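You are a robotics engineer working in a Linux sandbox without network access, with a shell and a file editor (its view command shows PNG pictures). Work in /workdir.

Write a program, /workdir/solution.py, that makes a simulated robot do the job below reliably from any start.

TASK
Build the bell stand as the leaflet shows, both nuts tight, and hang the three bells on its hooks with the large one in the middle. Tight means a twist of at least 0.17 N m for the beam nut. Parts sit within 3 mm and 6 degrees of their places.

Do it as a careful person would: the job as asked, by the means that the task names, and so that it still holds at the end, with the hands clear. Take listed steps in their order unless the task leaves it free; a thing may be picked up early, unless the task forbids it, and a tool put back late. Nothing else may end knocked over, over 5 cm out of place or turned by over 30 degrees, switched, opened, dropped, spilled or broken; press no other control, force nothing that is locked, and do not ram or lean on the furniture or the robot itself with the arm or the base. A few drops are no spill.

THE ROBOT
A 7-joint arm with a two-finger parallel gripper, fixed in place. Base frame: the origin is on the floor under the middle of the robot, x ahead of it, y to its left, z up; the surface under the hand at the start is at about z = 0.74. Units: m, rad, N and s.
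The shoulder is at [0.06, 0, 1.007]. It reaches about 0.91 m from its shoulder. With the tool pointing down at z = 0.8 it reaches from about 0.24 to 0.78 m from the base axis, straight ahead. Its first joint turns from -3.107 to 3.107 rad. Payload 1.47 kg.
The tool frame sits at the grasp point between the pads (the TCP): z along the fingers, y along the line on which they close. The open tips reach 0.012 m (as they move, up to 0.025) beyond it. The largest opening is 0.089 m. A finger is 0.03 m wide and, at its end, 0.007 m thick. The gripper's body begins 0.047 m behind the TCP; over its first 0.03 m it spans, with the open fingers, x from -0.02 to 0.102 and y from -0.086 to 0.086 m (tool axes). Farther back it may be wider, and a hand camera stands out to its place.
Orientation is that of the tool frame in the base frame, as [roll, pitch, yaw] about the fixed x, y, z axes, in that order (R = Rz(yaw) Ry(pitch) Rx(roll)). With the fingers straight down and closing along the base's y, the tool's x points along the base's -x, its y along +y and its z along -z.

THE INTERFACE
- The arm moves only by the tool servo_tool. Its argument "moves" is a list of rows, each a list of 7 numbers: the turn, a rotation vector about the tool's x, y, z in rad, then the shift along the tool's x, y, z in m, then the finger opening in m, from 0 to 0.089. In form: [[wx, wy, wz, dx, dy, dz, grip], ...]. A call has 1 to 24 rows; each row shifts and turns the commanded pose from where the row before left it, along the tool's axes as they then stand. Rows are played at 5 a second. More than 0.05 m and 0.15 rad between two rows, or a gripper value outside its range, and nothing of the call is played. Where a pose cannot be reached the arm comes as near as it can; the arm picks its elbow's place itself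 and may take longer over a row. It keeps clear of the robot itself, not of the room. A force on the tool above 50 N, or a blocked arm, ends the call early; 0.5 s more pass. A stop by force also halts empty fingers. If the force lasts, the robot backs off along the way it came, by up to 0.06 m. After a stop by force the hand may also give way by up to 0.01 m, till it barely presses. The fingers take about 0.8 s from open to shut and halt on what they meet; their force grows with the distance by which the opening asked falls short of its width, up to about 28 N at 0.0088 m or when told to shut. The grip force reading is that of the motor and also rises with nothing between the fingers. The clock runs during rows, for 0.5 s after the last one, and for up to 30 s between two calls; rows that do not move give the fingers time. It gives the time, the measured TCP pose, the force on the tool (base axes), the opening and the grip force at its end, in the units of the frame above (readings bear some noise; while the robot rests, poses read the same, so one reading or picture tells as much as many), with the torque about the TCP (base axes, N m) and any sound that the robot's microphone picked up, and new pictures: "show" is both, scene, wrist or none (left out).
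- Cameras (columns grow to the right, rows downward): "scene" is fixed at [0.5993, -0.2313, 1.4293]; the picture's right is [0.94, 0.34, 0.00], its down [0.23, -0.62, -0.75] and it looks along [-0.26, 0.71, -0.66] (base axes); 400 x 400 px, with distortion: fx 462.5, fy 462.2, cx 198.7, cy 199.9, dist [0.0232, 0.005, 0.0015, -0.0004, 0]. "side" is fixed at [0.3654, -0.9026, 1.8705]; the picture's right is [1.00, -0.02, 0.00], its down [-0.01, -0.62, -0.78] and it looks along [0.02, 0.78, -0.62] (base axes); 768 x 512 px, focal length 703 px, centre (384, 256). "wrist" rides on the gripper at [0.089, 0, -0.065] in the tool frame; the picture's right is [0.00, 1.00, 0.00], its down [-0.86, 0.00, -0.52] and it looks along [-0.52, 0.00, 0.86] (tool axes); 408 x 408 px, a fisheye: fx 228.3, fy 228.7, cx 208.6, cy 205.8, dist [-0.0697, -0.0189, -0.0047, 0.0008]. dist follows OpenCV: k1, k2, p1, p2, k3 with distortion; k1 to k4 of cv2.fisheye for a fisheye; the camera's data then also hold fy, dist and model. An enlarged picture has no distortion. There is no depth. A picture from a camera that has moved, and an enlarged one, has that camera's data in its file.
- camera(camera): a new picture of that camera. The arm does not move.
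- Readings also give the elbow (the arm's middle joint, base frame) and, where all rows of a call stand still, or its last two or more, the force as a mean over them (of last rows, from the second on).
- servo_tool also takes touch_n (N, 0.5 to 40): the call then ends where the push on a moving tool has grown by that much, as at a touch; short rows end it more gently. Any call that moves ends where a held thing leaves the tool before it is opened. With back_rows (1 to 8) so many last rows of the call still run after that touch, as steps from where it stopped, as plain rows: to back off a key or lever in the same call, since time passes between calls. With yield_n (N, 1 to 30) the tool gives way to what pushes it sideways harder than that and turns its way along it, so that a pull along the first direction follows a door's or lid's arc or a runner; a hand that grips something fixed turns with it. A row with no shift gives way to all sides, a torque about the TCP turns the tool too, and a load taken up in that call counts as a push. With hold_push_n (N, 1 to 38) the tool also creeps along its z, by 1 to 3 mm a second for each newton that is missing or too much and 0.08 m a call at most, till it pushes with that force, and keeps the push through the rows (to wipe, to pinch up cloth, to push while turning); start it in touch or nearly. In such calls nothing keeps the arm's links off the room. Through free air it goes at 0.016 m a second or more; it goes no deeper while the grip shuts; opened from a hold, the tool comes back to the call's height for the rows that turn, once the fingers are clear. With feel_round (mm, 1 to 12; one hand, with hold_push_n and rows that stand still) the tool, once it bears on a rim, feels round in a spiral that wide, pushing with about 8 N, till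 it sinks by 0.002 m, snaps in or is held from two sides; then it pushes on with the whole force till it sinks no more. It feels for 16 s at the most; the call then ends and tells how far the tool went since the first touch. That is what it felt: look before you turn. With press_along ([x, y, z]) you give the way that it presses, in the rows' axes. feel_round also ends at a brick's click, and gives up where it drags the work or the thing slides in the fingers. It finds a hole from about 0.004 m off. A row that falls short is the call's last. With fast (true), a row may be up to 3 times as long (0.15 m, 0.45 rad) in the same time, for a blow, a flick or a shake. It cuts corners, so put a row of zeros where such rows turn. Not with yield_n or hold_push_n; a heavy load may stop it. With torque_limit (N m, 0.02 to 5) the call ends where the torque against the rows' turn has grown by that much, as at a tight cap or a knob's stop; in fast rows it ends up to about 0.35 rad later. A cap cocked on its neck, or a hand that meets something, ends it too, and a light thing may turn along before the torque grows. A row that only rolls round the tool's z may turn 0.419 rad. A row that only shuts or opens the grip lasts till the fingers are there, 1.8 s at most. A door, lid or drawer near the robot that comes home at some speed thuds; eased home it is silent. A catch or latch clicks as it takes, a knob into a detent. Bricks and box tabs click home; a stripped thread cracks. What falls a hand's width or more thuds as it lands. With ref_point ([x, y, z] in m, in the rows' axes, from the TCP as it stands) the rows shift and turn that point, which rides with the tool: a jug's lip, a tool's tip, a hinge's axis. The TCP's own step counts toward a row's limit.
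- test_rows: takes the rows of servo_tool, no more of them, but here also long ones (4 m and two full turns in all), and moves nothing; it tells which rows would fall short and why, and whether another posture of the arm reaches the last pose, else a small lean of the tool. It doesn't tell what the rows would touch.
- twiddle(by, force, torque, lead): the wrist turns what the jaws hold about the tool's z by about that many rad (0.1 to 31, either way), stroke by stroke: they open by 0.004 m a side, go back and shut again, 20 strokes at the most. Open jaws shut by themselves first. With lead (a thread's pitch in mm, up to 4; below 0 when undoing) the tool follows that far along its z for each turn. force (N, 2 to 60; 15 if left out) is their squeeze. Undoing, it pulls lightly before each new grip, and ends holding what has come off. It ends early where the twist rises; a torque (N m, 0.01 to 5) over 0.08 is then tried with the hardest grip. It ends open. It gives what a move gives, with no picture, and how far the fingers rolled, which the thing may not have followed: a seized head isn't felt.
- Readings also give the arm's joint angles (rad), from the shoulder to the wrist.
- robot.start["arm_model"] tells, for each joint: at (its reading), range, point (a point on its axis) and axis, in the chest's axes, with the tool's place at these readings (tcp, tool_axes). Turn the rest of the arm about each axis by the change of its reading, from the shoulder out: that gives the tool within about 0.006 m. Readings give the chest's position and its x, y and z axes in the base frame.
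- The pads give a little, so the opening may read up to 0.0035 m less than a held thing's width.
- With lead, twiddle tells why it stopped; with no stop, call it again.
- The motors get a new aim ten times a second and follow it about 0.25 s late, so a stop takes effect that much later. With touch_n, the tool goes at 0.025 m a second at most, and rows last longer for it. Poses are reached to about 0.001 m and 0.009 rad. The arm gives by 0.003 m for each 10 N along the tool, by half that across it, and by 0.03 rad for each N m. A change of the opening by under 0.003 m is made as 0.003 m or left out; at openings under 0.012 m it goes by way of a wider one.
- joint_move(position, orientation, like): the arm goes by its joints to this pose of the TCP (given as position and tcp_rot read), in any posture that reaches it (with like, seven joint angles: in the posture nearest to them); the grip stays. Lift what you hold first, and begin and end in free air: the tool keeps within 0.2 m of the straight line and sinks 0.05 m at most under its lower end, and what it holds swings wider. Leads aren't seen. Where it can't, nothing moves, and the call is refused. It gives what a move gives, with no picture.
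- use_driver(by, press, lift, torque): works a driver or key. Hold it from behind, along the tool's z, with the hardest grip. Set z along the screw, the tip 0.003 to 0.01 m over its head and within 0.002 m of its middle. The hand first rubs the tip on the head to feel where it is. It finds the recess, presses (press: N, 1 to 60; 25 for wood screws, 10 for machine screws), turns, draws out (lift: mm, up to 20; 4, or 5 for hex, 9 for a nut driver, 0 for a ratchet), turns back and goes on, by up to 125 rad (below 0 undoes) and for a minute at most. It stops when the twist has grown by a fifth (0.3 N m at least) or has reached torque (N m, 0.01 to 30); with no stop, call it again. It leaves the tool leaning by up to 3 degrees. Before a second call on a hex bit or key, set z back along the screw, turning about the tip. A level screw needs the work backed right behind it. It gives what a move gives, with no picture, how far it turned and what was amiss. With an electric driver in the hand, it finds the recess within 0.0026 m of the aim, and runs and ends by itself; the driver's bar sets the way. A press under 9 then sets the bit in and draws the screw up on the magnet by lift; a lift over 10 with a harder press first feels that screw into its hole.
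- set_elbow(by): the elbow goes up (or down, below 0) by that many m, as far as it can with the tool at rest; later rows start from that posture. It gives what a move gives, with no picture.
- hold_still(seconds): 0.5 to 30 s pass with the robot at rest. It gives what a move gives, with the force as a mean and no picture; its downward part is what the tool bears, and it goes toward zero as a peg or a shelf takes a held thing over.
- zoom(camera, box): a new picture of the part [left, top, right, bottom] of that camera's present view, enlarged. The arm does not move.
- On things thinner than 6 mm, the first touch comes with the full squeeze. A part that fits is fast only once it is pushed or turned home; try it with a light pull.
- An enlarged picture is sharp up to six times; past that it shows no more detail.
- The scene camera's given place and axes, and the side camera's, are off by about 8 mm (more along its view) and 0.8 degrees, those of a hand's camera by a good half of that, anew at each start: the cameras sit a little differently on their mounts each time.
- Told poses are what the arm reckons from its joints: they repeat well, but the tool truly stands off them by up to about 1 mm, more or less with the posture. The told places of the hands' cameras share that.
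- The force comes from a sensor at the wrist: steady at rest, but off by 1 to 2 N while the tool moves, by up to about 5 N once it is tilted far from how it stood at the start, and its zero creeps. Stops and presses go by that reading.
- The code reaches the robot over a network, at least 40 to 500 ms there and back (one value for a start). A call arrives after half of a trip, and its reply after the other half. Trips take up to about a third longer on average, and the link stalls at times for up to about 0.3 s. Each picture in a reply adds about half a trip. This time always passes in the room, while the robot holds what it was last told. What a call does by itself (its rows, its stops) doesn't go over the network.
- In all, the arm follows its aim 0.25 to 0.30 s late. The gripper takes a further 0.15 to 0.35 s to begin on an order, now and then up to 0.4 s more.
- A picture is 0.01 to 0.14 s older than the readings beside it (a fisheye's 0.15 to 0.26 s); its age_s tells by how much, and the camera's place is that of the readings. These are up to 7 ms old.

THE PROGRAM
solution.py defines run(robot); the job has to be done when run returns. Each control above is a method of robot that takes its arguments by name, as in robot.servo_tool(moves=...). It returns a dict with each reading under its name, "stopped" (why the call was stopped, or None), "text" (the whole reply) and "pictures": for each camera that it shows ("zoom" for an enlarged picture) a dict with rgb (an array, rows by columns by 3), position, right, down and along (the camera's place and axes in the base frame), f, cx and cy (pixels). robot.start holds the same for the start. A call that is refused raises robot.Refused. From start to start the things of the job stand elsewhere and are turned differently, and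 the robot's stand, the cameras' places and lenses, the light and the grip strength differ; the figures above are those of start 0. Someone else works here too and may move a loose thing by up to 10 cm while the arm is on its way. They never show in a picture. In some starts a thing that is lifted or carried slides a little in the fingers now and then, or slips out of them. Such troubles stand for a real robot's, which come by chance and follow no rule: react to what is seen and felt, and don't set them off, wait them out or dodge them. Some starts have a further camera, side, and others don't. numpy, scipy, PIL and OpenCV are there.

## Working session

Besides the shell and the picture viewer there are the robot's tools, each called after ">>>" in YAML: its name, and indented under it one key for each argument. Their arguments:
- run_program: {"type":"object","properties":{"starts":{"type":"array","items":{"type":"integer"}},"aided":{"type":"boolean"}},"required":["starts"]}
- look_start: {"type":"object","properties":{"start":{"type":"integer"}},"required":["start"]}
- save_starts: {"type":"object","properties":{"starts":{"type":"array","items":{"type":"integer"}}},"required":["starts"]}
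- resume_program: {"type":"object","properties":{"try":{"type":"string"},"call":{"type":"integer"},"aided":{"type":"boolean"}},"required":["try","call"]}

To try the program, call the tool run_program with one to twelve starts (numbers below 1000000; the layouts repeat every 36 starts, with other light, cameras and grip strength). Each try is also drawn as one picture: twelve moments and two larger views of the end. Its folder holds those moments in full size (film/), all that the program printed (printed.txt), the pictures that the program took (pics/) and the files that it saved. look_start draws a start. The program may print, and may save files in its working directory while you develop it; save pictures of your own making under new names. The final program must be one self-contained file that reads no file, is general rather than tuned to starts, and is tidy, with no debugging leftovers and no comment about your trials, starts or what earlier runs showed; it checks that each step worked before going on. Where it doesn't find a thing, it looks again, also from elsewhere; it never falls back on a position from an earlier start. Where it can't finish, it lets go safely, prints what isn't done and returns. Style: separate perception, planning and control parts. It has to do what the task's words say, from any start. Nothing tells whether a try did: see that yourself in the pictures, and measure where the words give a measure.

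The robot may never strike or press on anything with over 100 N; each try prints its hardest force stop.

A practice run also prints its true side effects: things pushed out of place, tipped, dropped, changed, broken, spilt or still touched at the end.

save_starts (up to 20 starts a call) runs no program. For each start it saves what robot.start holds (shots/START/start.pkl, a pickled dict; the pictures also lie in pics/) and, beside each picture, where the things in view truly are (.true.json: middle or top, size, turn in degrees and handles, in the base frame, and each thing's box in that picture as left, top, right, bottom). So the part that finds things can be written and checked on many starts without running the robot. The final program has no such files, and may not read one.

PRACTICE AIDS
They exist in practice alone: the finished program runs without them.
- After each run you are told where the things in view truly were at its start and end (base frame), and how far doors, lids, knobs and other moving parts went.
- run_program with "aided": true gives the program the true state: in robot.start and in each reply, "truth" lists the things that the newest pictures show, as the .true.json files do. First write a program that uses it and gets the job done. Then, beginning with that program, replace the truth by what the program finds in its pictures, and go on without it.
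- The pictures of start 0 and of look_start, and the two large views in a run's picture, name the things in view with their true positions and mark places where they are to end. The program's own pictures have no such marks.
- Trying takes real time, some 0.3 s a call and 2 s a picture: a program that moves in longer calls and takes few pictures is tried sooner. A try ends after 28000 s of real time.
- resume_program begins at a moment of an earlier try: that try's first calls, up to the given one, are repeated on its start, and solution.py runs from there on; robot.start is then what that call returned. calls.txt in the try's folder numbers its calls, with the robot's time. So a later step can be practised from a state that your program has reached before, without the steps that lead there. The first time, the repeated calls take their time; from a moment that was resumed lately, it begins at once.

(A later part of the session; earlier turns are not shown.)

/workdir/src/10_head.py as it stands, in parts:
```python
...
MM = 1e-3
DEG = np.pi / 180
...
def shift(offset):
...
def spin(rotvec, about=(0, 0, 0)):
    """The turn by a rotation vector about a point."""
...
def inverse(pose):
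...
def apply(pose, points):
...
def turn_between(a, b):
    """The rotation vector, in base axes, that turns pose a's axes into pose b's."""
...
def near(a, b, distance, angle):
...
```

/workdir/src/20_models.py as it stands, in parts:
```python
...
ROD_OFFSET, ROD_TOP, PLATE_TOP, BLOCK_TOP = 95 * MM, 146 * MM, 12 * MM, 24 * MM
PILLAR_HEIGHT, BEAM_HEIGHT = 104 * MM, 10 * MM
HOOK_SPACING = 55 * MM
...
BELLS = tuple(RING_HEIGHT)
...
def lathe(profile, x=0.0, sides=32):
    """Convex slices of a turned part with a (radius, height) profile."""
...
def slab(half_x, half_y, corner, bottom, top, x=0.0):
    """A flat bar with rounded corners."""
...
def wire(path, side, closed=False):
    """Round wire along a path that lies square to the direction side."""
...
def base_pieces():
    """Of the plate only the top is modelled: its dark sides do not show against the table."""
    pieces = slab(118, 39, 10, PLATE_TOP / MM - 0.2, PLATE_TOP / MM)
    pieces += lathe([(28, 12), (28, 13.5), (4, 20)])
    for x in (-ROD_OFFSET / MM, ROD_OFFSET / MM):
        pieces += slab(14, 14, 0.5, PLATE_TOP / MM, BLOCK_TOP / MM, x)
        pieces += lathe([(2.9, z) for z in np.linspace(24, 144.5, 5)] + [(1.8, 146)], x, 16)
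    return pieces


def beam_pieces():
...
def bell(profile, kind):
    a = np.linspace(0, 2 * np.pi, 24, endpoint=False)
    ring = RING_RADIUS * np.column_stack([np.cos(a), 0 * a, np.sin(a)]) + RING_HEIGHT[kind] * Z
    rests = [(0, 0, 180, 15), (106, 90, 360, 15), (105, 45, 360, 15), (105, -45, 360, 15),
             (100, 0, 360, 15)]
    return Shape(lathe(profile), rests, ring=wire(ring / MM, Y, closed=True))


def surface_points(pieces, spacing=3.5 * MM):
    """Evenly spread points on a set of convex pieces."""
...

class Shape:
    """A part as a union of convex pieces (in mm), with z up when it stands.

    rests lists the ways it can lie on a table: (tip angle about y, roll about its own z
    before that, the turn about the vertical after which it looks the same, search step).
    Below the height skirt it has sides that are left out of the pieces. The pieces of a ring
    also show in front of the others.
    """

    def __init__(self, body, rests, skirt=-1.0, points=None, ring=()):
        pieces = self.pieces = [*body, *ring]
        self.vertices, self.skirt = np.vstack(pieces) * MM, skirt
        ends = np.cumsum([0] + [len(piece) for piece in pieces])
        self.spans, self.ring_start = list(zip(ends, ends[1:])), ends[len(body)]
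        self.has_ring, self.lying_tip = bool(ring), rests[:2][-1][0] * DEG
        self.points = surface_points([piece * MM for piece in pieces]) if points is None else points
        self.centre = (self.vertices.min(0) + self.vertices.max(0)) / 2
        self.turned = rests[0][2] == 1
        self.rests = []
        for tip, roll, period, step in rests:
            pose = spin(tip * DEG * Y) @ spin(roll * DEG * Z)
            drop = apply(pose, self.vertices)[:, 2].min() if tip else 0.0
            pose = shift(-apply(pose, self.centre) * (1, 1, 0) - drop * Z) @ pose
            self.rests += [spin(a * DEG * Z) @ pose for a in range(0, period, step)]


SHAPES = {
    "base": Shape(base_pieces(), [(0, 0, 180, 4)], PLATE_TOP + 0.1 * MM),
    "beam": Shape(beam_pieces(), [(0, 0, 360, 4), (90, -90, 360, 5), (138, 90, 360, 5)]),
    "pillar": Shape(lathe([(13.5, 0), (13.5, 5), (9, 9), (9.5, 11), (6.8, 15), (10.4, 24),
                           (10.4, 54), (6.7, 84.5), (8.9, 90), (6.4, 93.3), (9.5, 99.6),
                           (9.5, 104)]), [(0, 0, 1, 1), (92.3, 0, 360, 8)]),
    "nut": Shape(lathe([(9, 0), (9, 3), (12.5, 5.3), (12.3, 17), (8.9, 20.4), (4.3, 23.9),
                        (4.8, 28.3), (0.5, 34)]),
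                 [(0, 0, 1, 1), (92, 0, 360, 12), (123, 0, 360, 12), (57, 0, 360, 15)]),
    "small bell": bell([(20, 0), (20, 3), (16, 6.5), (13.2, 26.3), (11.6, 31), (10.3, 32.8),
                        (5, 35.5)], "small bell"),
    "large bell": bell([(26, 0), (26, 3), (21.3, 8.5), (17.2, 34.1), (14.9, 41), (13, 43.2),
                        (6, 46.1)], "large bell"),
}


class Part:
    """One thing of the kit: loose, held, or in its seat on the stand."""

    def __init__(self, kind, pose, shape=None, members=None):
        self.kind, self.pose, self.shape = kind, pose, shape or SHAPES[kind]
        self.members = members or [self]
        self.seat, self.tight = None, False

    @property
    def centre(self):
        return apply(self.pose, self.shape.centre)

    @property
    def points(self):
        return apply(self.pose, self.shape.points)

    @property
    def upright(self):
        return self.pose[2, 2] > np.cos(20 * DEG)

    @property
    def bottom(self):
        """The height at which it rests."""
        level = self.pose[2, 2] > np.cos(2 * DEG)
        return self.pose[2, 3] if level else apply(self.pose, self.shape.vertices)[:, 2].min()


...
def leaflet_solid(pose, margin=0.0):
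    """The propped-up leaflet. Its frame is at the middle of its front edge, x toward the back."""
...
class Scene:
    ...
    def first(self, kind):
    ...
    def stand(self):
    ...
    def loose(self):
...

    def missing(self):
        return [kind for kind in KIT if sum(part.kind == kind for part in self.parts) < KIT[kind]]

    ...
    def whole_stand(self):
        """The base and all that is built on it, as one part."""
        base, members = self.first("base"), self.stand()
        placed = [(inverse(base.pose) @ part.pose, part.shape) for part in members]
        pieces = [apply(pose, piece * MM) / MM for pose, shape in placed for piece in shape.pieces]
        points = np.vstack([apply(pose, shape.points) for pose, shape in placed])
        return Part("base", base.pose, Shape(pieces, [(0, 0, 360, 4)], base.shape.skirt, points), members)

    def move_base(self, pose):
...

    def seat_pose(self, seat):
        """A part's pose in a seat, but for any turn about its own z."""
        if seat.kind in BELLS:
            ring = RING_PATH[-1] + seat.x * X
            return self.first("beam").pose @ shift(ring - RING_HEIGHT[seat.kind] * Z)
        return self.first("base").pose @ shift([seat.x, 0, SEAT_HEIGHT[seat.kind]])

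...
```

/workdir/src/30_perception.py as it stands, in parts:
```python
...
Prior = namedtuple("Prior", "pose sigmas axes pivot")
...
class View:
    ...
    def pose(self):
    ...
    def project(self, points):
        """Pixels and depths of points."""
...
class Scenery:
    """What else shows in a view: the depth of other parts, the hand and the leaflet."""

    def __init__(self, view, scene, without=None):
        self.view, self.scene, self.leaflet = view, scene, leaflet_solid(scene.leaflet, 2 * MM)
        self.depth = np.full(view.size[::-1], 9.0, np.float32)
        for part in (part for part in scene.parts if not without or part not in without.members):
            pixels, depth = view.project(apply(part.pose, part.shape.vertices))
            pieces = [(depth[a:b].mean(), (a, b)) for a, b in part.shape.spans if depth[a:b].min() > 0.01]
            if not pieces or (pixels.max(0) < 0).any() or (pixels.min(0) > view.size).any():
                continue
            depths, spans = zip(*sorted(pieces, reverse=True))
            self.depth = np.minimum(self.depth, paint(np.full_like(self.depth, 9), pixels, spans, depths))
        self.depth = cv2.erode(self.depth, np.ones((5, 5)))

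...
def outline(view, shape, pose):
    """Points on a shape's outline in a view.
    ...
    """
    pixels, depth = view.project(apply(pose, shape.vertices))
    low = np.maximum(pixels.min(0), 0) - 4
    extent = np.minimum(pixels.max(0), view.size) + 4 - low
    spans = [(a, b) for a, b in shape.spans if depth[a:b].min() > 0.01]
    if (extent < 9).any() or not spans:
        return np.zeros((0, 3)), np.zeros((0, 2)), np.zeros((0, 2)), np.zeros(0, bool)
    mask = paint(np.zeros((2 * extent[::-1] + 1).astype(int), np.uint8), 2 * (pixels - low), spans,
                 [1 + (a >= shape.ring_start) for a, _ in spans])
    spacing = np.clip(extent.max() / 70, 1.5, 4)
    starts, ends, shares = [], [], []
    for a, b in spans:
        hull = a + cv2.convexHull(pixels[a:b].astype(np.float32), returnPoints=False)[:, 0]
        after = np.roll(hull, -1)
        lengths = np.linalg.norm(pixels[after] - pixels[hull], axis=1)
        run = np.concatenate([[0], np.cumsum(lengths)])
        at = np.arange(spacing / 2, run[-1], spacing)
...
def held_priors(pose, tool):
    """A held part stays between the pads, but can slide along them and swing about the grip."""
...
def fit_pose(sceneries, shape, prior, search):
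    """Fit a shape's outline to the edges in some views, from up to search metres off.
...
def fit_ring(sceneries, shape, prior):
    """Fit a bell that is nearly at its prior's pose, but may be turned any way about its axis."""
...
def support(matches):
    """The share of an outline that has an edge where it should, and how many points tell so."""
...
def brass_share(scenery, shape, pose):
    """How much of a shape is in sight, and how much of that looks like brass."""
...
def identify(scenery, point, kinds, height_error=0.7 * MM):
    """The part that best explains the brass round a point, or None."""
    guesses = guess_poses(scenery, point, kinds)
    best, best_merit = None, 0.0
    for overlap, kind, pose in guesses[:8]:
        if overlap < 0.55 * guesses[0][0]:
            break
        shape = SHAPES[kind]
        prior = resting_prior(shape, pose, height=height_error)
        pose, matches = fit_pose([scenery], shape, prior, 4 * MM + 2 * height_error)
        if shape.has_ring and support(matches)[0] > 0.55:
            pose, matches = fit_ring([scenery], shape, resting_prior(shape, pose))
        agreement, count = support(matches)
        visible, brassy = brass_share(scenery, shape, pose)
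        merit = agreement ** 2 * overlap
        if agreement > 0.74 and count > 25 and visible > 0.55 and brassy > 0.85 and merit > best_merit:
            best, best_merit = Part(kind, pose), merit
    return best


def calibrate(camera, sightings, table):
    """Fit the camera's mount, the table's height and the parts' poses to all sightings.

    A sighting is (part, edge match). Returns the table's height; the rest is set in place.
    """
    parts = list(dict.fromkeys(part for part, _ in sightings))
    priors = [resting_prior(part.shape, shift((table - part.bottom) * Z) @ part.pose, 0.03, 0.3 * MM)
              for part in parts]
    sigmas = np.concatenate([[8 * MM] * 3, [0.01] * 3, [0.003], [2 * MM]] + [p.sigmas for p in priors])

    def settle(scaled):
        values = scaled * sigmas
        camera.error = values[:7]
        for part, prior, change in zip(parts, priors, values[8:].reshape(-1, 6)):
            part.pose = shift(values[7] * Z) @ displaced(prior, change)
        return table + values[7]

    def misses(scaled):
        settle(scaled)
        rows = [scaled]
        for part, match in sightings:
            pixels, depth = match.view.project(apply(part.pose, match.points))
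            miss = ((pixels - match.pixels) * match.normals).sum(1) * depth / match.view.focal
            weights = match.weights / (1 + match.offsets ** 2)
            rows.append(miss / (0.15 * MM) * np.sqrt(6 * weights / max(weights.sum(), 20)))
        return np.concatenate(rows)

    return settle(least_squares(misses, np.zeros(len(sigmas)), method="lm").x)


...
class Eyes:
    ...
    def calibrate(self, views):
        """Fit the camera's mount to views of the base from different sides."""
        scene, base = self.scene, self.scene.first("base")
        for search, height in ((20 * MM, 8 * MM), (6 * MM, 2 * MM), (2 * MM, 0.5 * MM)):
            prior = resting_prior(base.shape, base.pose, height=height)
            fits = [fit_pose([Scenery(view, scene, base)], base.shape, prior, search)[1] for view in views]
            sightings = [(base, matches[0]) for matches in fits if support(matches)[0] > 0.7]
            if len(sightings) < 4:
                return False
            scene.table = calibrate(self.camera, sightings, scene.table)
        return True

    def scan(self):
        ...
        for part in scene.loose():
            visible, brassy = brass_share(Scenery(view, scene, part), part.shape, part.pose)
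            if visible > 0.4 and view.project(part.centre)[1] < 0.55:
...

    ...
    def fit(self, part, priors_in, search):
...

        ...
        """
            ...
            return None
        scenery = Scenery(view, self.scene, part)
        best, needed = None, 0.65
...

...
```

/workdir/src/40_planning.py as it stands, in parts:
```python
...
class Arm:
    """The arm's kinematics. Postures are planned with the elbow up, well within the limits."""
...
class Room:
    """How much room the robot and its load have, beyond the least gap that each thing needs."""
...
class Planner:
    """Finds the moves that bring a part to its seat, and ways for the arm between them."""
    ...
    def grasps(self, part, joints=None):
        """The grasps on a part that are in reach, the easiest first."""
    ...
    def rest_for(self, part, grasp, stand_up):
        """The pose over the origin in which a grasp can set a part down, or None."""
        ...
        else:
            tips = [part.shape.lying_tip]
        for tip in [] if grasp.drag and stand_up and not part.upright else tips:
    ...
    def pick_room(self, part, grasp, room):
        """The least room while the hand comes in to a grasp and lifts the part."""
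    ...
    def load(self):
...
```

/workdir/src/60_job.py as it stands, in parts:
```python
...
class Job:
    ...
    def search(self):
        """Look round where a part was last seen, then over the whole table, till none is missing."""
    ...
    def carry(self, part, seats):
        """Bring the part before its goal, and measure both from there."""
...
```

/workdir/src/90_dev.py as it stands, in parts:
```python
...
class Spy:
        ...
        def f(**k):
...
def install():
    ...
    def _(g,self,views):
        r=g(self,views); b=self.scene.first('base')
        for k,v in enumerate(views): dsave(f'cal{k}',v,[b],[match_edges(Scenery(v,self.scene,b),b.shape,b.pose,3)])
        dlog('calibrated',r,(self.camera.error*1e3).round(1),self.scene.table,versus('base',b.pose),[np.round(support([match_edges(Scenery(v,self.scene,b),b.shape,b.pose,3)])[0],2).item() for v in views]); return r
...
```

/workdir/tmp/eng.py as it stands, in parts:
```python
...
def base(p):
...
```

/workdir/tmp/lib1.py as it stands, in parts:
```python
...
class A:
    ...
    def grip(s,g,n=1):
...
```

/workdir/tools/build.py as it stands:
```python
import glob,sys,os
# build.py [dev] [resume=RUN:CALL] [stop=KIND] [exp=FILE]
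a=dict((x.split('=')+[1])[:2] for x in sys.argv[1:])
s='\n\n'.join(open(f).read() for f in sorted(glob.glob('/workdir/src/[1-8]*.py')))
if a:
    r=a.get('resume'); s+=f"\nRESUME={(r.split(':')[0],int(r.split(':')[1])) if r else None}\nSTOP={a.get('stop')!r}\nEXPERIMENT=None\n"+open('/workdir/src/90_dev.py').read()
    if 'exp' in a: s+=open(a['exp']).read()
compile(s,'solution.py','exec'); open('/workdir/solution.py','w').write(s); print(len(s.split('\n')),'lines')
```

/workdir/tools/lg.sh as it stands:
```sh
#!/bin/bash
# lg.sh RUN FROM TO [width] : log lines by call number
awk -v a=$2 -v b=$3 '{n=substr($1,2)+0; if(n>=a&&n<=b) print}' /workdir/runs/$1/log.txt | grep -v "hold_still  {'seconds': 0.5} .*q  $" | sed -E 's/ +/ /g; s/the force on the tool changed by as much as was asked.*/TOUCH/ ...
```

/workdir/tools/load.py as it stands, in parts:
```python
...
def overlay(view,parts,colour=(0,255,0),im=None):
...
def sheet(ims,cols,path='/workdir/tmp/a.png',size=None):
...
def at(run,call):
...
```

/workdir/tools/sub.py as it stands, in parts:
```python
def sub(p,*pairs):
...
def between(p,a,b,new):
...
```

```bash
cd /workdir; for s in 6 7 8 9 10 12; do grep -h SHOT runs/020_start$s/log.txt | awk -v s=$s '{printf "%s:%s ", s, substr($1,2)}'; echo; done; export OPENBLAS_NUM_THREADS=1; cat > tmp/t1.py <<'E'
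exec(open('/workdir/tools/load.py').read())
import re
ims=[]
for s in (6,7,9,10):
    calls=[int(l[1:].split()[0]) for l in open(f'/workdir/runs/020_start{s}/log.txt') if 'SHOT' in l]
    for c in calls[0::2][:3] if s!=6 else calls[4:7]:
        start,st,sc,v=at(f'020_start{s}',c); ims.append(overlay(v,[]))
sheet(ims,4,size=320)
E
python3 tmp/t1.py; grep -B12 -A3 "force\b.*stopped\|above 50\|did not go onto" runs/020_start8/log.txt | sed -E 's/ +/ /g; s/, /,/g' | cut -c1-240 | head -40
```

```text
6:107 6:112 6:116 6:121 
7:78 7:83 7:87 7:92 


10:116 10:121 10:125 10:129 

[115 191s] hold_still {'seconds': 0.5} [0.5633,0.3986,0.8182] F [1.05,-0.3,-0.19] T [0.02,0.03,0.1] w 0.0208 28.1 q 
[115 191s] short 12.7
[116 192s] servo_tool 4 {'touch_n': 5.0} [0.5633,0.3984,0.8176] F [0.3,-0.7,-0.9] T [-0.11,0.0,0.04] w 0.0208 27.7 q stopped in row 3: the force on the tool changed by as much as was asked; the commanded pose now lies on the row's line,as f
[117 193s] hold_still {'seconds': 0.5} [0.5634,0.3984,0.8178] F [0.39,-1.25,-1.16] T [-0.12,0.0,-0.02] w 0.0208 27.9 q 
[117 193s] short 12.2
[118 200s] servo_tool 3 {'hold_push_n': 8.0,'feel_round': 5.0,'press_along': [0.9553966588578493,0.0004703512165178947,0.2953252495351376]} [0.5628,0.3983,0.811] F [0.8,-1.79,4.57] T [0.01,-0.07,0.0] w 0.0205 27.9 q the tool went since the 
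[119 201s] hold_still {'seconds': 0.5} [0.5628,0.3983,0.811] F [0.79,-1.06,-0.54] T [0.04,-0.03,0.08] w 0.0205 27.9 q 
[119 201s] short 4.6
[120 202s] servo_tool 2 {'touch_n': 5.0} [0.5628,0.3984,0.8105] F [0.3,-0.9,-0.8] T [-0.11,-0.03,0.02] w 0.0205 28.3 q stopped in row 2: the force on the tool changed by as much as was asked; the commanded pose now lies on the row's line,as
[121 204s] hold_still {'seconds': 0.5} [0.5629,0.3984,0.8106] F [0.32,-0.94,-0.98] T [-0.05,-0.01,0.05] w 0.0205 27.7 q 
[121 204s] short 4.2
[122 220s] servo_tool 3 {'hold_push_n': 8.0,'feel_round': 5.0,'press_along': [0.9349080919902603,-0.0037591557481184146,0.35487001603290225]} [0.5615,0.395,0.8075] F [0.27,-0.82,5.56] T [0.0,0.03,0.06] w 0.0205 27.5 q the tool went since th
[122 220s] raise the pillar did not go onto its rod
[123 221s] hold_still {'seconds': 0.5} [0.5616,0.3952,0.8076] F [-0.01,-2.71,-1.92] T [0.07,0.07,0.09] w 0.0205 27.7 q 
[124 227s] servo_tool 24 {'touch_n': 12.0} [0.5645,0.3952,0.9224] F [-0.2,-5.4,-3.7] T [-0.18,0.05,0.11] w 0.0205 27.7 q 
[125 228s] servo_tool 3 {'touch_n': 12.0} [0.564,0.398,0.9384] F [1.0,-1.1,-2.3] T [0.03,0.02,0.09] w 0.0205 28.2 q 
```

View /workdir/tmp/a.png

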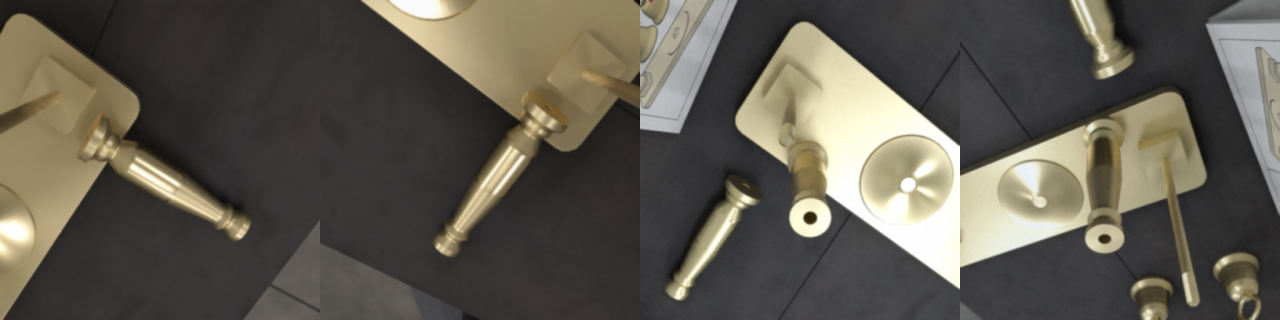

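```bash
cd /workdir
export OPENBLAS_NUM_THREADS=1; cat > tmp/t1.py <<'E'
exec(open('/workdir/tools/load.py').read())
def last(run,k=-1): return sorted(int(f[-8:-4]) for f in glob.glob(f'/workdir/runs/{run}/dbg/state_*.pkl'))[k]
def plan_view(sc,extra=()):
    im=np.full((500,500,3),40,np.uint8); c=sc.first('base').pose[:3,3]; f=lambda p:np.round((p[...,[1,0]]-c[[1,0]])*-700+250).astype(int)
    cv2.fillConvexPoly(im,f(apply(sc.leaflet,[(0,-.21,0),(.193,-.21,0),(.193,.21,0),(0,.21,0)])),(120,120,120))
    for p in sc.parts:
        for u,z in sorted(zip(f(p.points).tolist(),p.points[:,2]),key=lambda e:e[1]): cv2.circle(im,u,1,(0,int(120+(z-.74)*900),220),-1)
    return im
ims=[]
for run in ('020_start6','020_start7','020_start9'):
    start,s,sc,v=at(run,last(run)); arm=Arm(start); pl=Planner(sc,arm); p=[p for p in sc.loose() if p.kind=='pillar'][0]; room=Room(sc,arm,p)
    gs=pl.grasps(p); print(run,len(gs),[(round(np.degrees(np.arctan2((t:=p.pose@inverse(g.grip))[2,0],-t[2,2]))),round(pl.pick_room(p,g,room)*1e3,1),pl.rest_for(p,g,True) is not None) for g in gs]); ims.append(plan_view(sc))
run='020_start8'; start,s,sc,v=at(run,last(run,-3)); print(np.degrees(np.arccos(sc.grip[2,2])),sc.grip.round(3)); ims.append(plan_view(sc))
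sheet(ims,4,size=330)
E
python3 tmp/t1.py; tools/lg.sh 020_start8 270 400 200 | grep -v "STEP\|raise no\|scan gone\|joint_move\|hold_still" | awk '!s[$2$3$4$5$6]++' | head -24
```

```text
020_start6 6 [(0, np.float64(-3.7), False), (-15, np.float64(-0.9), False), (-30, np.float64(-4.0), False), (30, -1000.0, True), (15, np.float64(-1.0), False), (45, np.float64(-4.0), True)]
020_start7 12 [(0, np.float64(-5.5), False), (-15, np.float64(-4.1), False), (15, np.float64(-0.7), False), (-15, np.float64(-0.7), False), (-30, np.float64(-5.5), True), (30, np.float64(-2.0), False), (-30, np.float64(-2.0), False), (0, np.float64(-5.5), False), (45, np.float64(-2.0), False), (15, np.float64(-4.1), False), (30, np.float64(-7.6), True), (60, np.float64(-0.1), False)]
020_start9 14 [(0, np.float64(-0.5), False), (0, np.float64(-0.5), False), (-15, np.float64(-2.0), False), (15, np.float64(-2.0), False), (-15, np.float64(-4.1), False), (15, np.float64(-4.1), False), (-30, np.float64(-0.1), False), (-30, np.float64(-3.9), True), (30, np.float64(-3.9), True), (30, np.float64(-0.1), False), (45, np.float64(-13.4), True), (45, np.float64(-7.8), False), (60, np.float64(-18.7), False), (60, np.float64(-25.8), True)]
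105.35925765611479 [[ 0.265  0.012  0.964 -0.019]
 [ 0.007 -1.     0.01  -0.   ]
 [ 0.964  0.004 -0.265  0.03 ]
 [ 0.     0.     0.     1.   ]]
[273 476s] identify [0.328 0.512 0.759] ('nut','[0.3312,0.5063,0.7497] yaw -105.5 tilt 123.1 ERR [0.2,-0.7,-1.3] true yaw -44.0 tilt 123',array([ 0.98,300. ]))
[273 476s] PLAN nut [0.414 0.416 0.752] lean -30 -> [0.389 0.391 0.739] lean 62 cost 5.6 0.5s
[274 480s] servo_tool 3 [0.3006,0.5569,0.9433] F [0.32,-0.46,0.38] T [0.09,0.08,0.03] w 0.0385 0.1 q stops so far: 1,the hardest at 50 N
[279 484s] fit nut [ 0.84 386. ] [0.84,0.84,0.84] moved [-2.9 -1. -0.1] [ 0. -0.2 -1.8] [0.4109,0.416,0.7515] yaw -165.1 tilt 92.1 ERR [-0.1,-1.0,-0.5] true yaw -165.0 tilt 93
[280 485s] servo_tool 2 [0.379,0.4075,0.8089] F [0.4,-0.6,0.4] T [0.06,0.1,0.06] w 0.0385 0.1 q stops so far: 1,the hardest at 50 N
[281 488s] servo_tool 10 {'touch_n': 4.0} [0.4009,0.4129,0.7702] F [0.4,-0.5,0.4] T [0.06,0.12,0.06] w 0.0385 0.1 q stops so far: 1,the hardest at 50 N
[282 490s] servo_tool 3 [0.401,0.4127,0.7701] F [0.44,-0.58,0.43] T [0.01,0.12,0.04] w 0.0248 28.0 q stops so far: 1,the hardest at 50 N
[283 492s] servo_tool 5 {'touch_n': 12.0} [0.4003,0.4135,0.7899] F [0.5,-0.5,-0.5] T [0.06,0.11,0.05] w 0.0248 27.7 q stops so far: 1,the hardest at 50 N
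[285 493s] fit nut held [ 0.65 193.6 ] [0.63,0.65,0.65,0.64,0.66,0.68,0.64,0.34] moved [-1.3 -0.2 1.3] [ 0.2 -1.1 0.1] [0.4121,0.4165,0.7709] yaw -165.3 tilt 92.9 ERR [1.1,-0.5,-1.1] true yaw -154.0 t
[285 493s] LOW [1,1,1,1,2,2,2,2,2,2,2,2,1,1,1,1,1,1,1,1,1,1,1,1,1,1,1,1,1,2] 0.4s
[286 499s] servo_tool 24 [0.3502,0.3965,0.7861] F [0.6,-0.9,-0.2] T [0.13,0.15,0.08] w 0.0248 27.9 q stops so far: 1,the hardest at 50 N
[287 505s] servo_tool 24 [0.3369,0.396,0.784] F [0.4,-1.5,-0.7] T [0.12,0.06,0.12] w 0.0248 27.5 q [1.64,0.75,-0.36,1.81,-0.69,1.27,2.19] stops so far: 1,the hardest at 50 N
[288 507s] servo_tool 8 [0.3744,0.4043,0.7886] F [0.2,-1.7,-0.1] T [0.17,0.1,0.16] w 0.0248 28.5 q [1.62,0.86,-0.42,1.67,-0.66,1.31,2.4] stops so far: 1,the hardest at 50 N
[291 508s] fit nut held [ 0.95 302. ] [0.82,0.83,0.83,0.88,0.72,0.95] moved [-2.4 -0. -0.2] [ 0. -11.7 0.4] [0.3898,0.3899,0.7746] yaw -43.3 tilt 11.7 ERR [1.8,-2.1,-3.4] true yaw 136.0 tilt 0
[313 508s] LOW None 0.3s
[316 521s] servo_tool 3 [0.0598,0.4705,1.0823] F [0.36,-0.55,0.12] T [0.04,0.07,0.04] w 0.0887 0.1 q heard: thud | stops so far: 1,the hardest at 50 N
[316 521s] END cpu 36s pics 99
```

View /workdir/tmp/a.png

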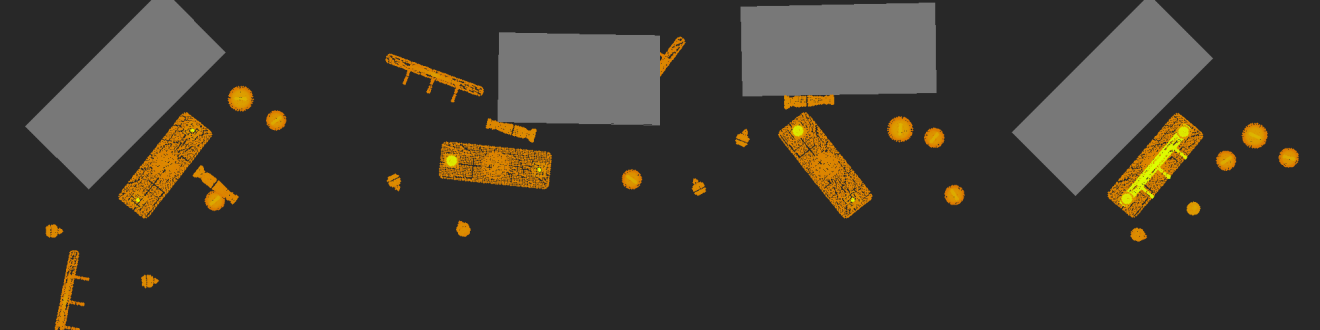

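```bash
cd /workdir && export OPENBLAS_NUM_THREADS=1; grep -n -m1 -B7 -A3 "hardest at 50" runs/020_start8/log.txt | sed -E 's/ +/ /g; s/, /,/g' | cut -c1-260; cat > tmp/t1.py <<'E'
exec(open('/workdir/tools/load.py').read())
ims=[]
for run,call in [('019_start3',226),('020_start8',285),('020_start8',291)]:
    start,s,sc,v=at(run,call); p=sc.held; pose,m=fit_pose([Scenery(v,sc,p)],p.shape,held_priors(v.tool@sc.grip,v.tool)[0],1.5*MM)
    im=overlay(v,[]); m=m[0]
    for u,o,w in zip(m.pixels-m.offsets[:,None]*m.normals,m.offsets/m.tolerance,m.weights): im[int(u[1]+.5),int(u[0]+.5)]=(0,255,0) if abs(o)<1 and w>.08 else (0,0,255)
    ims.append(im)
ims.append(cv2.imread(glob.glob('/workdir/runs/020_start8/dbg/0291_fit*')[0]))
sheet(ims,4,size=380)
E
python3 tmp/t1.py
```

```text
139-[140 253s] short 95.9
140-[141 266s] servo_tool 3 {'hold_push_n': 8.0,'feel_round': 5.0,'press_along': [0.950549362315326,0.0011157806624488564,0.3105715132388036]} [0.3931,0.5237,0.8228] F [4.97,0.22,-1.03] T [0.05,0.06,0.16] w 0.0205 28.1 q 
141-[142 267s] hold_still {'seconds': 0.5} [0.3931,0.5237,0.8228] F [5.29,0.42,-1.35] T [0.04,0.06,0.17] w 0.0205 27.7 q 
142-[142 267s] short 16.8
143-[143 268s] servo_tool 5 {'touch_n': 5.0} [0.3924,0.524,0.8157] F [4.2,-0.4,-2.2] T [0.01,0.26,0.12] w 0.0205 27.4 q stopped in row 3: the force on the tool changed by as much as was asked; the commanded pose now lies on the row's line,as far along as the t
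144-[144 269s] hold_still {'seconds': 0.5} [0.3924,0.524,0.8157] F [5.23,-0.06,-2.72] T [0.0,0.25,0.11] w 0.0205 28.2 q 
145-[144 269s] short 9.6
146:[145 287s] servo_tool 3 {'hold_push_n': 8.0,'feel_round': 5.0,'press_along': [0.947715741402609,-0.00018912509449700576,0.3191157121318262]} [0.3943,0.5277,0.8095] F [2.8,-1.44,5.91] T [-0.03,0.28,0.15] w 0.0205 28.2 q the tool went since the first touch: 
147-[146 288s] hold_still {'seconds': 0.5} [0.3938,0.5274,0.8083] F [2.74,-0.82,0.41] T [-0.04,0.23,0.08] w 0.0205 27.7 q stops so far: 1,the hardest at 50 N
148-[146 288s] short 1.2
149-[147 289s] servo_tool 2 {'touch_n': 5.0} [0.3942,0.5273,0.8082] F [0.0,-4.5,8.7] T [-0.57,1.44,0.5] w 0.0205 27.7 q stops so far: 1,the hardest at 50 N | stopped in row 1: the force on the tool changed by as much as was asked; the commanded pose now lies o
```

View /workdir/tmp/a.png

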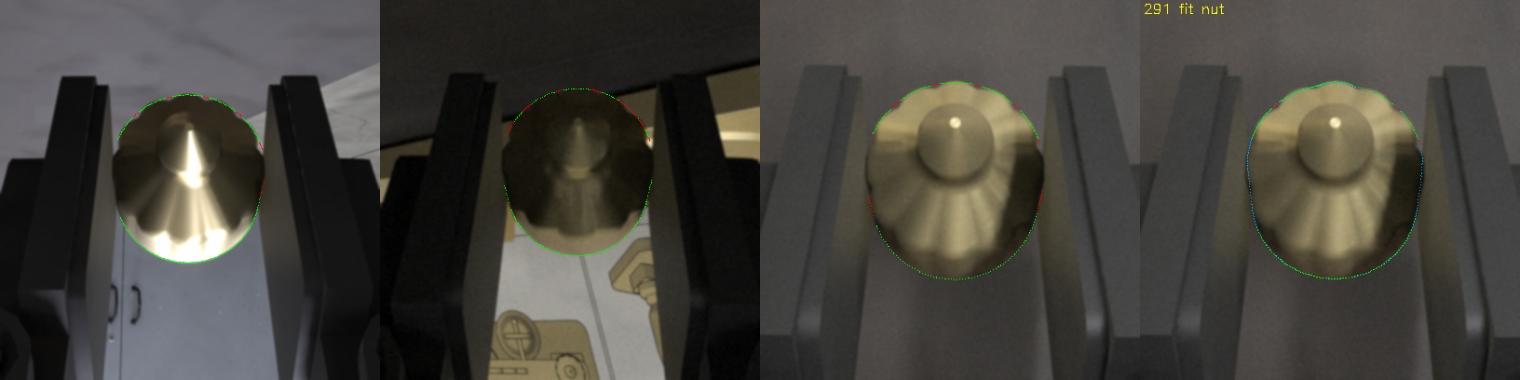

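```bash
cd /workdir && cat > tools/stats.py <<'E'
import sys,glob,re,numpy as np,collections
fits=collections.defaultdict(list); shorts=collections.defaultdict(list)
for pat in sys.argv[1:]:
  for f in sorted(glob.glob(f'/workdir/runs/{pat}/log.txt')):
    kind=None; cur=None
    for l in open(f):
        if m:=re.search(r'PLAN (\w+)',l): kind=m[1]
        if 'STEP' in l: cur=None
        if m:=re.search(r'\] short (\S+)',l):
            if cur is None: cur=[]; shorts[kind].append(cur)
            cur.append(round(float(m[1])))
        if m:=re.search(r'\[(\d+) \d+s\] fit ([a-z]+(?: bell)?) +(held)? *(BAD)? *\[ *([\d.]+)',l):
            c=re.search(r'\[([-\d.]+), ([-\d.]+), ([-\d.]+)\] yaw',l); e=re.search(r'ERR \[(.*?)\]',l); e=np.linalg.norm(eval(e[1])) if e else 0
            fits[m[2],m[3] or ('seat' if float(c[3])>.81 else 'table')].append((float(m[5]),e,f.split('/')[-2]+':'+m[1],m[4]))
for k,v in sorted(fits.items()):
    g=[x for x in v if x[1]<2.5]; s=np.array([x[0] for x in g])
    if len(g): print(k,len(v),'support',np.percentile(s,[0,10,50]).round(2),'lowest',min(g)[2],'wrong but taken',[(x[0],round(x[1],1).item(),x[2]) for x in v if x[1]>=2.5 and not x[3]][:4])
for k,v in shorts.items(): print(k,' '.join(','.join(map(str,x)) for x in v))
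E
python3 tools/stats.py '019*' '020*'
```

```text
('base', 'seat') 51 support [0.   0.91 0.96] lowest 019_start5:357 wrong but taken []
('beam', 'held') 13 support [0.9  0.91 0.99] lowest 019_start5:138 wrong but taken []
('beam', 'seat') 6 support [0.84 0.84 0.89] lowest 019_start4:136 wrong but taken []
('beam', 'table') 6 support [0.93 0.95 0.98] lowest 019_start3:114 wrong but taken []
('large bell', 'held') 8 support [0.88 0.89 0.92] lowest 019_start5:428 wrong but taken []
('large bell', 'seat') 8 support [1. 1. 1.] lowest 019_start4:408 wrong but taken []
('large bell', 'table') 8 support [0.62 0.78 0.94] lowest 019_start4:378 wrong but taken []
('nut', 'held') 75 support [0.65 0.9  0.98] lowest 020_start8:285 wrong but taken [(0.91, 2.5, '019_start1:156'), (0.94, 3.5, '019_start3:226'), (0.93, 3.2, '019_start3:231'), (0.69, 6.0, '019_start3:347')]
('nut', 'seat') 42 support [0.78 0.79 0.84] lowest 019_start1:213 wrong but taken []
('nut', 'table') 46 support [0.76 0.89 0.93] lowest 019_start5:209 wrong but taken [(0.7, 7.1, '019_start3:341')]
('pillar', 'held') 44 support [0.83 0.9  0.95] lowest 020_start9:114 wrong but taken [(0.88, 4.6, '020_start7:137')]
('pillar', 'seat') 16 support [0.87 0.96 0.98] lowest 020_start8:152 wrong but taken []
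('pillar', 'table') 31 support [0.71 0.92 0.95] lowest 020_start8:93 wrong but taken [(0.65, 7.9, '020_start7:131')]
('small bell', 'held') 16 support [0.93 0.93 0.94] lowest 019_start4:312 wrong but taken []
('small bell', 'seat') 16 support [0.97 0.98 1.  ] lowest 019_start5:477 wrong but taken []
('small bell', 'table') 8 support [0.9  0.91 0.93] lowest 019_start4:306 wrong but taken []
pillar 126,13,0,0 126,1 126,65,-1,-1 126,15,0,0 125,-1 126,18,-2,-2 126,0 127,10,-1,-1 126,4,-2,-2 126,0 126,0 126,0 126,0 126,122,42,20,13,12,5,4 126,96,17,10,1,1 127,0 126,0
beam 22,1 22,0 22,1 22,0 22,0 22,0
nut 12,6 12,6 12,5 12,6,1,0,-4,-4 12,6 12,6 12,6 12,6 12,6 12,5
small 1 0 1 0 0 0 0 0
large 0 0 0 0
```

```bash
cd /workdir && python3 - <<'E'
exec(open('tools/sub.py').read())
between('20_models.py','class Shape:','class Part:','''class Shape:
    """A part as a union of convex pieces (in mm), with z up when it stands.

    rests lists the ways it can lie on a table: (tip angle about y, roll about its own z
    before that, the turn about the vertical after which it looks the same, search step);
    leans are those in which it needs a prop. The pieces of its head also show in front of its
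    body. Below the height skirt it has sides that are left out of the pieces.
    """

    def __init__(self, body, rests, leans=(), head=(), skirt=-1.0, points=None):
        pieces = self.pieces = [*body, *head]
        self.vertices, self.skirt = np.vstack(pieces) * MM, skirt
        ends = np.cumsum([0] + [len(piece) for piece in pieces])
        self.spans, self.head_start = list(zip(ends, ends[1:])), ends[len(body)]
        self.points = surface_points([piece * MM for piece in pieces]) if points is None else points
        self.centre = (self.vertices.min(0) + self.vertices.max(0)) / 2
        self.turned, self.tips = rests[0][2] == 1, [rest[0] * DEG for rest in rests]
        self.rests, self.leans = (list(self.poses(ways)) for ways in (rests, leans))

    def poses(self, ways):
        for tip, roll, period, step in ways:
            pose = spin(tip * DEG * Y) @ spin(roll * DEG * Z)
            drop = apply(pose, self.vertices)[:, 2].min() if tip else 0.0
            pose = shift(-apply(pose, self.centre) * (1, 1, 0) - drop * Z) @ pose
            yield from (spin(a * DEG * Z) @ pose for a in range(0, period, step))


SHAPES = {
    "base": Shape(base_pieces(), [(0, 0, 180, 4)], skirt=PLATE_TOP + 0.1 * MM),
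    "beam": Shape(beam_pieces(), [(0, 0, 360, 4), (90, -90, 360, 5), (138, 90, 360, 5)]),
    "pillar": Shape(lathe([(13.5, 0), (13.5, 5), (9, 9), (9.5, 11), (6.8, 15), (10.4, 24),
                           (10.4, 54), (6.7, 84.5), (8.9, 90), (6.4, 93.3), (9.5, 99.6), (9.5, 104)]),
                    [(0, 0, 1, 1), (92.3, 0, 360, 8)],
                    [(14, 0, 360, 45), (28, 0, 360, 20), (50, 0, 360, 12), (72, 0, 360, 10)]),
    "nut": Shape(lathe([(9, 0), (9, 3), (12.5, 5.3), (12.3, 17), (8.9, 20.4), (4.3, 23.9)]),
                 [(0, 0, 1, 1), (92, 0, 360, 12), (123, 0, 360, 12), (57, 0, 360, 15)],
                 [(28, 0, 360, 30), (150, 0, 360, 30)],
                 lathe([(4.3, 23.9), (4.8, 28.3), (0.5, 34)])),
    "small bell": bell([(20, 0), (20, 3), (16, 6.5), (13.2, 26.3), (11.6, 31), (10.3, 32.8),
                        (5, 35.5)], "small bell"),
    "large bell": bell([(26, 0), (26, 3), (21.3, 8.5), (17.2, 34.1), (14.9, 41), (13, 43.2),
                        (6, 46.1)], "large bell"),
}


''')
sub('20_models.py','return Shape(lathe(profile), rests, ring=wire(ring / MM, Y, closed=True))','''leans = [(tip, 45, 360, 20) for tip in (20, 45, 80, 125)]
    return Shape(lathe(profile), rests, leans, wire(ring / MM, Y, closed=True))''',
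'''        return Part("base", base.pose, Shape(pieces, [(0, 0, 360, 4)], base.shape.skirt, points), members)
''','''        shape = Shape(pieces, [(0, 0, 360, 3)], skirt=base.shape.skirt, points=points)
        return Part("base", base.pose, shape, members)
''',
'''    def seat_pose(self, seat):''','''    def landing_spots(self, kind, middle, radius):
        """The points round a place on which a thing may have come to rest."""
        steps = np.arange(-radius, radius, 4 * MM)
        spots = np.array([(x, y, self.table) for x in steps for y in steps if np.hypot(x, y) < radius])
        spots += middle * (1, 1, 0)
        if kind != "base":
            local = apply(inverse(self.first("base").pose), spots)
            outside = (np.abs(local[:, :2]) - PLATE_HALVES).max(1)
            spots[:, 2] += PLATE_TOP * np.clip(0.5 - outside / 0.02, 0, 1)
        if kind == "nut" and self.first("beam") in self.stand():
            ledge = [(x, 0, BEAM_HEIGHT) for x in np.arange(-110, 110, 3) * MM if abs(x) > 0.06]
            spots = np.vstack([spots, apply(self.first("beam").pose, ledge)])
        return spots

    def seat_pose(self, seat):''',
'''PILLAR_HEIGHT, BEAM_HEIGHT =''','''PLATE_HALVES = np.array([118, 39]) * MM
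PILLAR_HEIGHT, BEAM_HEIGHT =''',
'slab(118, 39, 10,','slab(*PLATE_HALVES / MM, 10,')
s=open('src/30_perception.py').read().replace('shape.ring_start','shape.head_start').replace('shape.has_ring and','kind in BELLS and'); open('src/30_perception.py','w').write(s)
sub('40_planning.py','part.shape.lying_tip','part.shape.tips[1]')
sub('30_perception.py','''def calibrate(camera, sightings, table):''','''def edge_evidence(scenery, reach):
    """For each pixel and each of eight directions, from 0 to 1, whether a new edge is that near.

    A ninth layer tells where there may be brass. Where something else shows, all are in between.
    """
    view, scene = scenery.view, scenery.scene
    shade = cv2.GaussianBlur(np.log(view.image[..., :3] + 15), (0, 0), 1.0)
    shade = np.dstack([shade.mean(2), 2 * (shade[..., 1] - shade[..., 2])])
    dx, dy = (cv2.Sobel(shade, cv2.CV_32F, k, 1 - k) for k in (1, 0))
    edges = cv2.Canny((1e3 * dx).astype(np.int16), (1e3 * dy).astype(np.int16), 120, 240, L2gradient=True)
    directions = np.arctan2(2 * (dx * dy).sum(2), (dx * dx - dy * dy).sum(2))
    known = np.zeros_like(edges)
    for part in scenery.parts:
        for pixel in outline(view, part.shape, part.pose)[1]:
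            cv2.circle(known, np.round(pixel).astype(int).tolist(), 2, 1, -1)
    layers = []
    for direction in np.arange(8) * np.pi / 4:
        fitting = (edges > 0) & (known == 0) & (np.cos(directions - direction) > np.cos(45 * DEG))
        layers.append(np.exp(-(cv2.distanceTransform(np.uint8(~fitting), cv2.DIST_L2, 3) / reach) ** 2))
    layers.append(cv2.dilate(view.image[..., 3], np.ones((3, 3))))
    evidence = np.dstack(layers)
    others = Scenery(view, scene, [part for part in scenery.parts if part.kind != "base"])
    evidence[~others.open_ground] = [0.45] * 8 + [0.7]
    evidence[[0, -1]] = evidence[:, [0, -1]] = [0.35] * 8 + [0.5]
    return evidence


def sweep(sceneries, shape, spots, count=14):
    """The resting poses at some spots whose outlines have the most edges in all the views."""
    middle, found = np.median(spots, axis=0), []
    offsets = (spots - middle).astype(np.float32)
    maps = [edge_evidence(s, 3 * MM * s.view.focal / s.view.project(middle)[1]) for s in sceneries]
    for rest in shape.rests + shape.leans:
        pose, scores = shift(middle) @ rest, np.zeros(len(spots))
        for scenery, evidence in zip(sceneries, maps):
            view = scenery.view
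            points, _, normals, inner = outline(view, shape, pose)
            pick = np.flatnonzero(~inner)[::max((~inner).sum() // 24, 1)]
            layers = np.round(np.arctan2(normals[pick, 1], normals[pick, 0]) * 8 / np.pi).astype(int) % 8
            points = np.vstack([points[pick], (shape.centre + 2 * points[pick[::3]]) / 3])
            layers = np.pad(layers, (0, len(points) - len(layers)), constant_values=8)
            local = apply(inverse(view.pose) @ pose, points).astype(np.float32)
            local = local + (offsets @ view.pose[:3, :3]).astype(np.float32)[:, None]
            u, v = (np.clip(view.focal * local[..., k] / local[..., 2] + view.centre[k] + 0.5,
                            0, view.size[k] - 1).astype(int) for k in (0, 1))
            scores += evidence[v, u, layers].sum(1) / max(len(layers), 1)
        for _ in range(3):
            best = scores.argmax()
            found.append((scores[best], shift(offsets[best]) @ pose))
            scores[np.linalg.norm(spots - spots[best], axis=1) < 0.015] = 0
    chosen = []
    for _, pose in sorted(found, key=lambda entry: -entry[0]):
        alike = [other for other in chosen if np.linalg.norm(apply(pose - other, shape.centre)) < 0.02]
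        if len(chosen) < count and len(alike) < count // 2 and not any(
                np.linalg.norm(turn_between(pose, other)) < 20 * DEG for other in alike):
            chosen.append(pose)
    return chosen


def free_fit(sceneries, part, poses):
    """The best fit of a part that may lie any way, starting from each of some poses.

    Returns the share of its outline that has edges, and its pose.
    """
    shape, best = part.shape, (0.0, None)
    others = cKDTree(np.vstack([other.points for other in sceneries[0].parts] + [-Z]))
    for pose in poses:
        for search in (8 * MM, 3 * MM):
            prior = Prior(pose, np.repeat([8 * MM, 0.25], 3), np.eye(3), apply(pose, shape.centre))
            pose, matches = fit_pose(sceneries, shape, prior, search)
        if part.kind in BELLS and support(matches)[0] > 0.55:
            pose, matches = fit_ring(sceneries, shape, prior._replace(pose=pose))
        agreement, count = support(matches)
        points = apply(pose, shape.points)
        sunk = (others.query(points)[0] < 2 * MM) | (points[:, 2] < sceneries[0].scene.table - 3 * MM)
        if agreement > best[0] and count > 40 and sunk.mean() < 0.25:
            best = (agreement, pose)
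    return best


def calibrate(camera, sightings, table):''',
'''    def __init__(self, view, scene, without=None):
        self.view, self.scene, self.leaflet = view, scene, leaflet_solid(scene.leaflet, 2 * MM)
        self.depth = np.full(view.size[::-1], 9.0, np.float32)
        for part in (part for part in scene.parts if not without or part not in without.members):
''','''    def __init__(self, view, scene, parts=None):
        self.view, self.scene, self.leaflet = view, scene, leaflet_solid(scene.leaflet, 2 * MM)
        self.parts = list(scene.parts) if parts is None else parts
        self.depth = np.full(view.size[::-1], 9.0, np.float32)
        for part in self.parts:
''',
'fit_pose([Scenery(view, scene, base)], base.shape','fit_pose([Scenery(view, scene, [])], base.shape',
'brass_share(Scenery(view, scene, part), part.shape','brass_share(Scenery(view, scene, scene.besides(part)), part.shape',
'scenery = Scenery(view, self.scene, part)','scenery = Scenery(view, self.scene, self.scene.besides(part))')
sub('20_models.py','''    def missing(self):''','''    def besides(self, part):
        return [other for other in self.parts if other not in part.members]

    def missing(self):''')
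s=open('src/90_dev.py').read().replace('Scenery(v,self.scene,b)','Scenery(v,self.scene,[])'); open('src/90_dev.py','w').write(s)
E
export OPENBLAS_NUM_THREADS=1; cat > tools/hunt.py <<'E'
# offline test of the multi-view search on SHOT pictures: hunt.py RUN...
exec(open('/workdir/tools/load.py').read())
import re
ims=[]
for run in [f.split('/')[-1] for pat in sys.argv[1:] for f in sorted(glob.glob('/workdir/runs/'+pat))]:
    groups={}
    for l in open(f'/workdir/runs/{run}/log.txt'):
        if m:=re.match(r'\[(\d+) .*SHOT ([a-z ]+) (\[.*\]) (\d+)',l): groups.setdefault((m[2],m[3],m[4]),[]).append(int(m[1]))
    for (kind,c,tilt),calls in groups.items():
        c=np.array(eval(c)); data=[at(run,k) for k in calls]; sc=data[-1][2]; part=Part(kind,np.eye(4))
        others=[p for p in sc.parts if not(p.kind==kind and np.linalg.norm(p.centre-c)<.015)]
        sy=[Scenery(d[3],sc,others) for d in data]; t=time.time()
        poses=sweep(sy,part.shape,sc.landing_spots(kind,c+[.01,-.01,0],0.13)); t1=time.time()-t
        each=[free_fit(sy,part,[p]) for p in poses]; s,pose=max(each,key=lambda e:e[0])
        err=lambda p:np.linalg.norm(apply(p,part.shape.centre)-c)*1e3
        print(run,calls[0],kind,tilt,f'{t1:.0f}+{time.time()-t-t1:.0f}s','best',round(s,2),pose is not None and (round(err(pose),1).item(),round(np.degrees(np.arccos(pose[2,2])))),'right ranks',[k for k,e in enumerate(each) if e[1] is not None and err(e[1])<3 and e[0]>s-.05],'best wrong',round(max([e[0] for e in each if e[1] is not None and err(e[1])>4]+[0]),2),flush=True)
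        ims.append(overlay(sy[0].view,[Part(kind,pose)] if pose is not None else []))
        if os.environ.get('EV'): e=edge_evidence(sy[0],1.0); ims.append((np.dstack([e[...,:8].max(2)]*2+[e[...,8]])*255).astype(np.uint8))
sheet(ims,6,size=250)
E
EV=1 python3 tools/hunt.py '020*'
```

```text
Traceback (most recent call last):
  File "/workdir/tools/hunt.py", line 13, in <module>
    poses=sweep(sy,part.shape,sc.landing_spots(kind,c+[.01,-.01,0],0.13)); t1=time.time()-t
  File "/workdir/src/30_perception.py", line 467, in sweep
    maps = [edge_evidence(s, 3 * MM * s.view.focal / s.view.project(middle)[1]) for s in sceneries]
            ~~~~~~~~~~~~~^^^^^^^^^^^^^^^^^^^^^^^^^^^^^^^^^^^^^^^^^^^^^^^^^^^^^^
  File "/workdir/src/30_perception.py", line 445, in edge_evidence
    edges = cv2.Canny((1e3 * dx).astype(np.int16), (1e3 * dy).astype(np.int16), 120, 240, L2gradient=True)
cv2.error: OpenCV(4.12.0) /io/opencv/modules/imgproc/src/canny.cpp:864: error: (-215:Assertion failed) _dx.type() == CV_16SC1 || _dx.type() == CV_16SC3 in function 'Canny'
```

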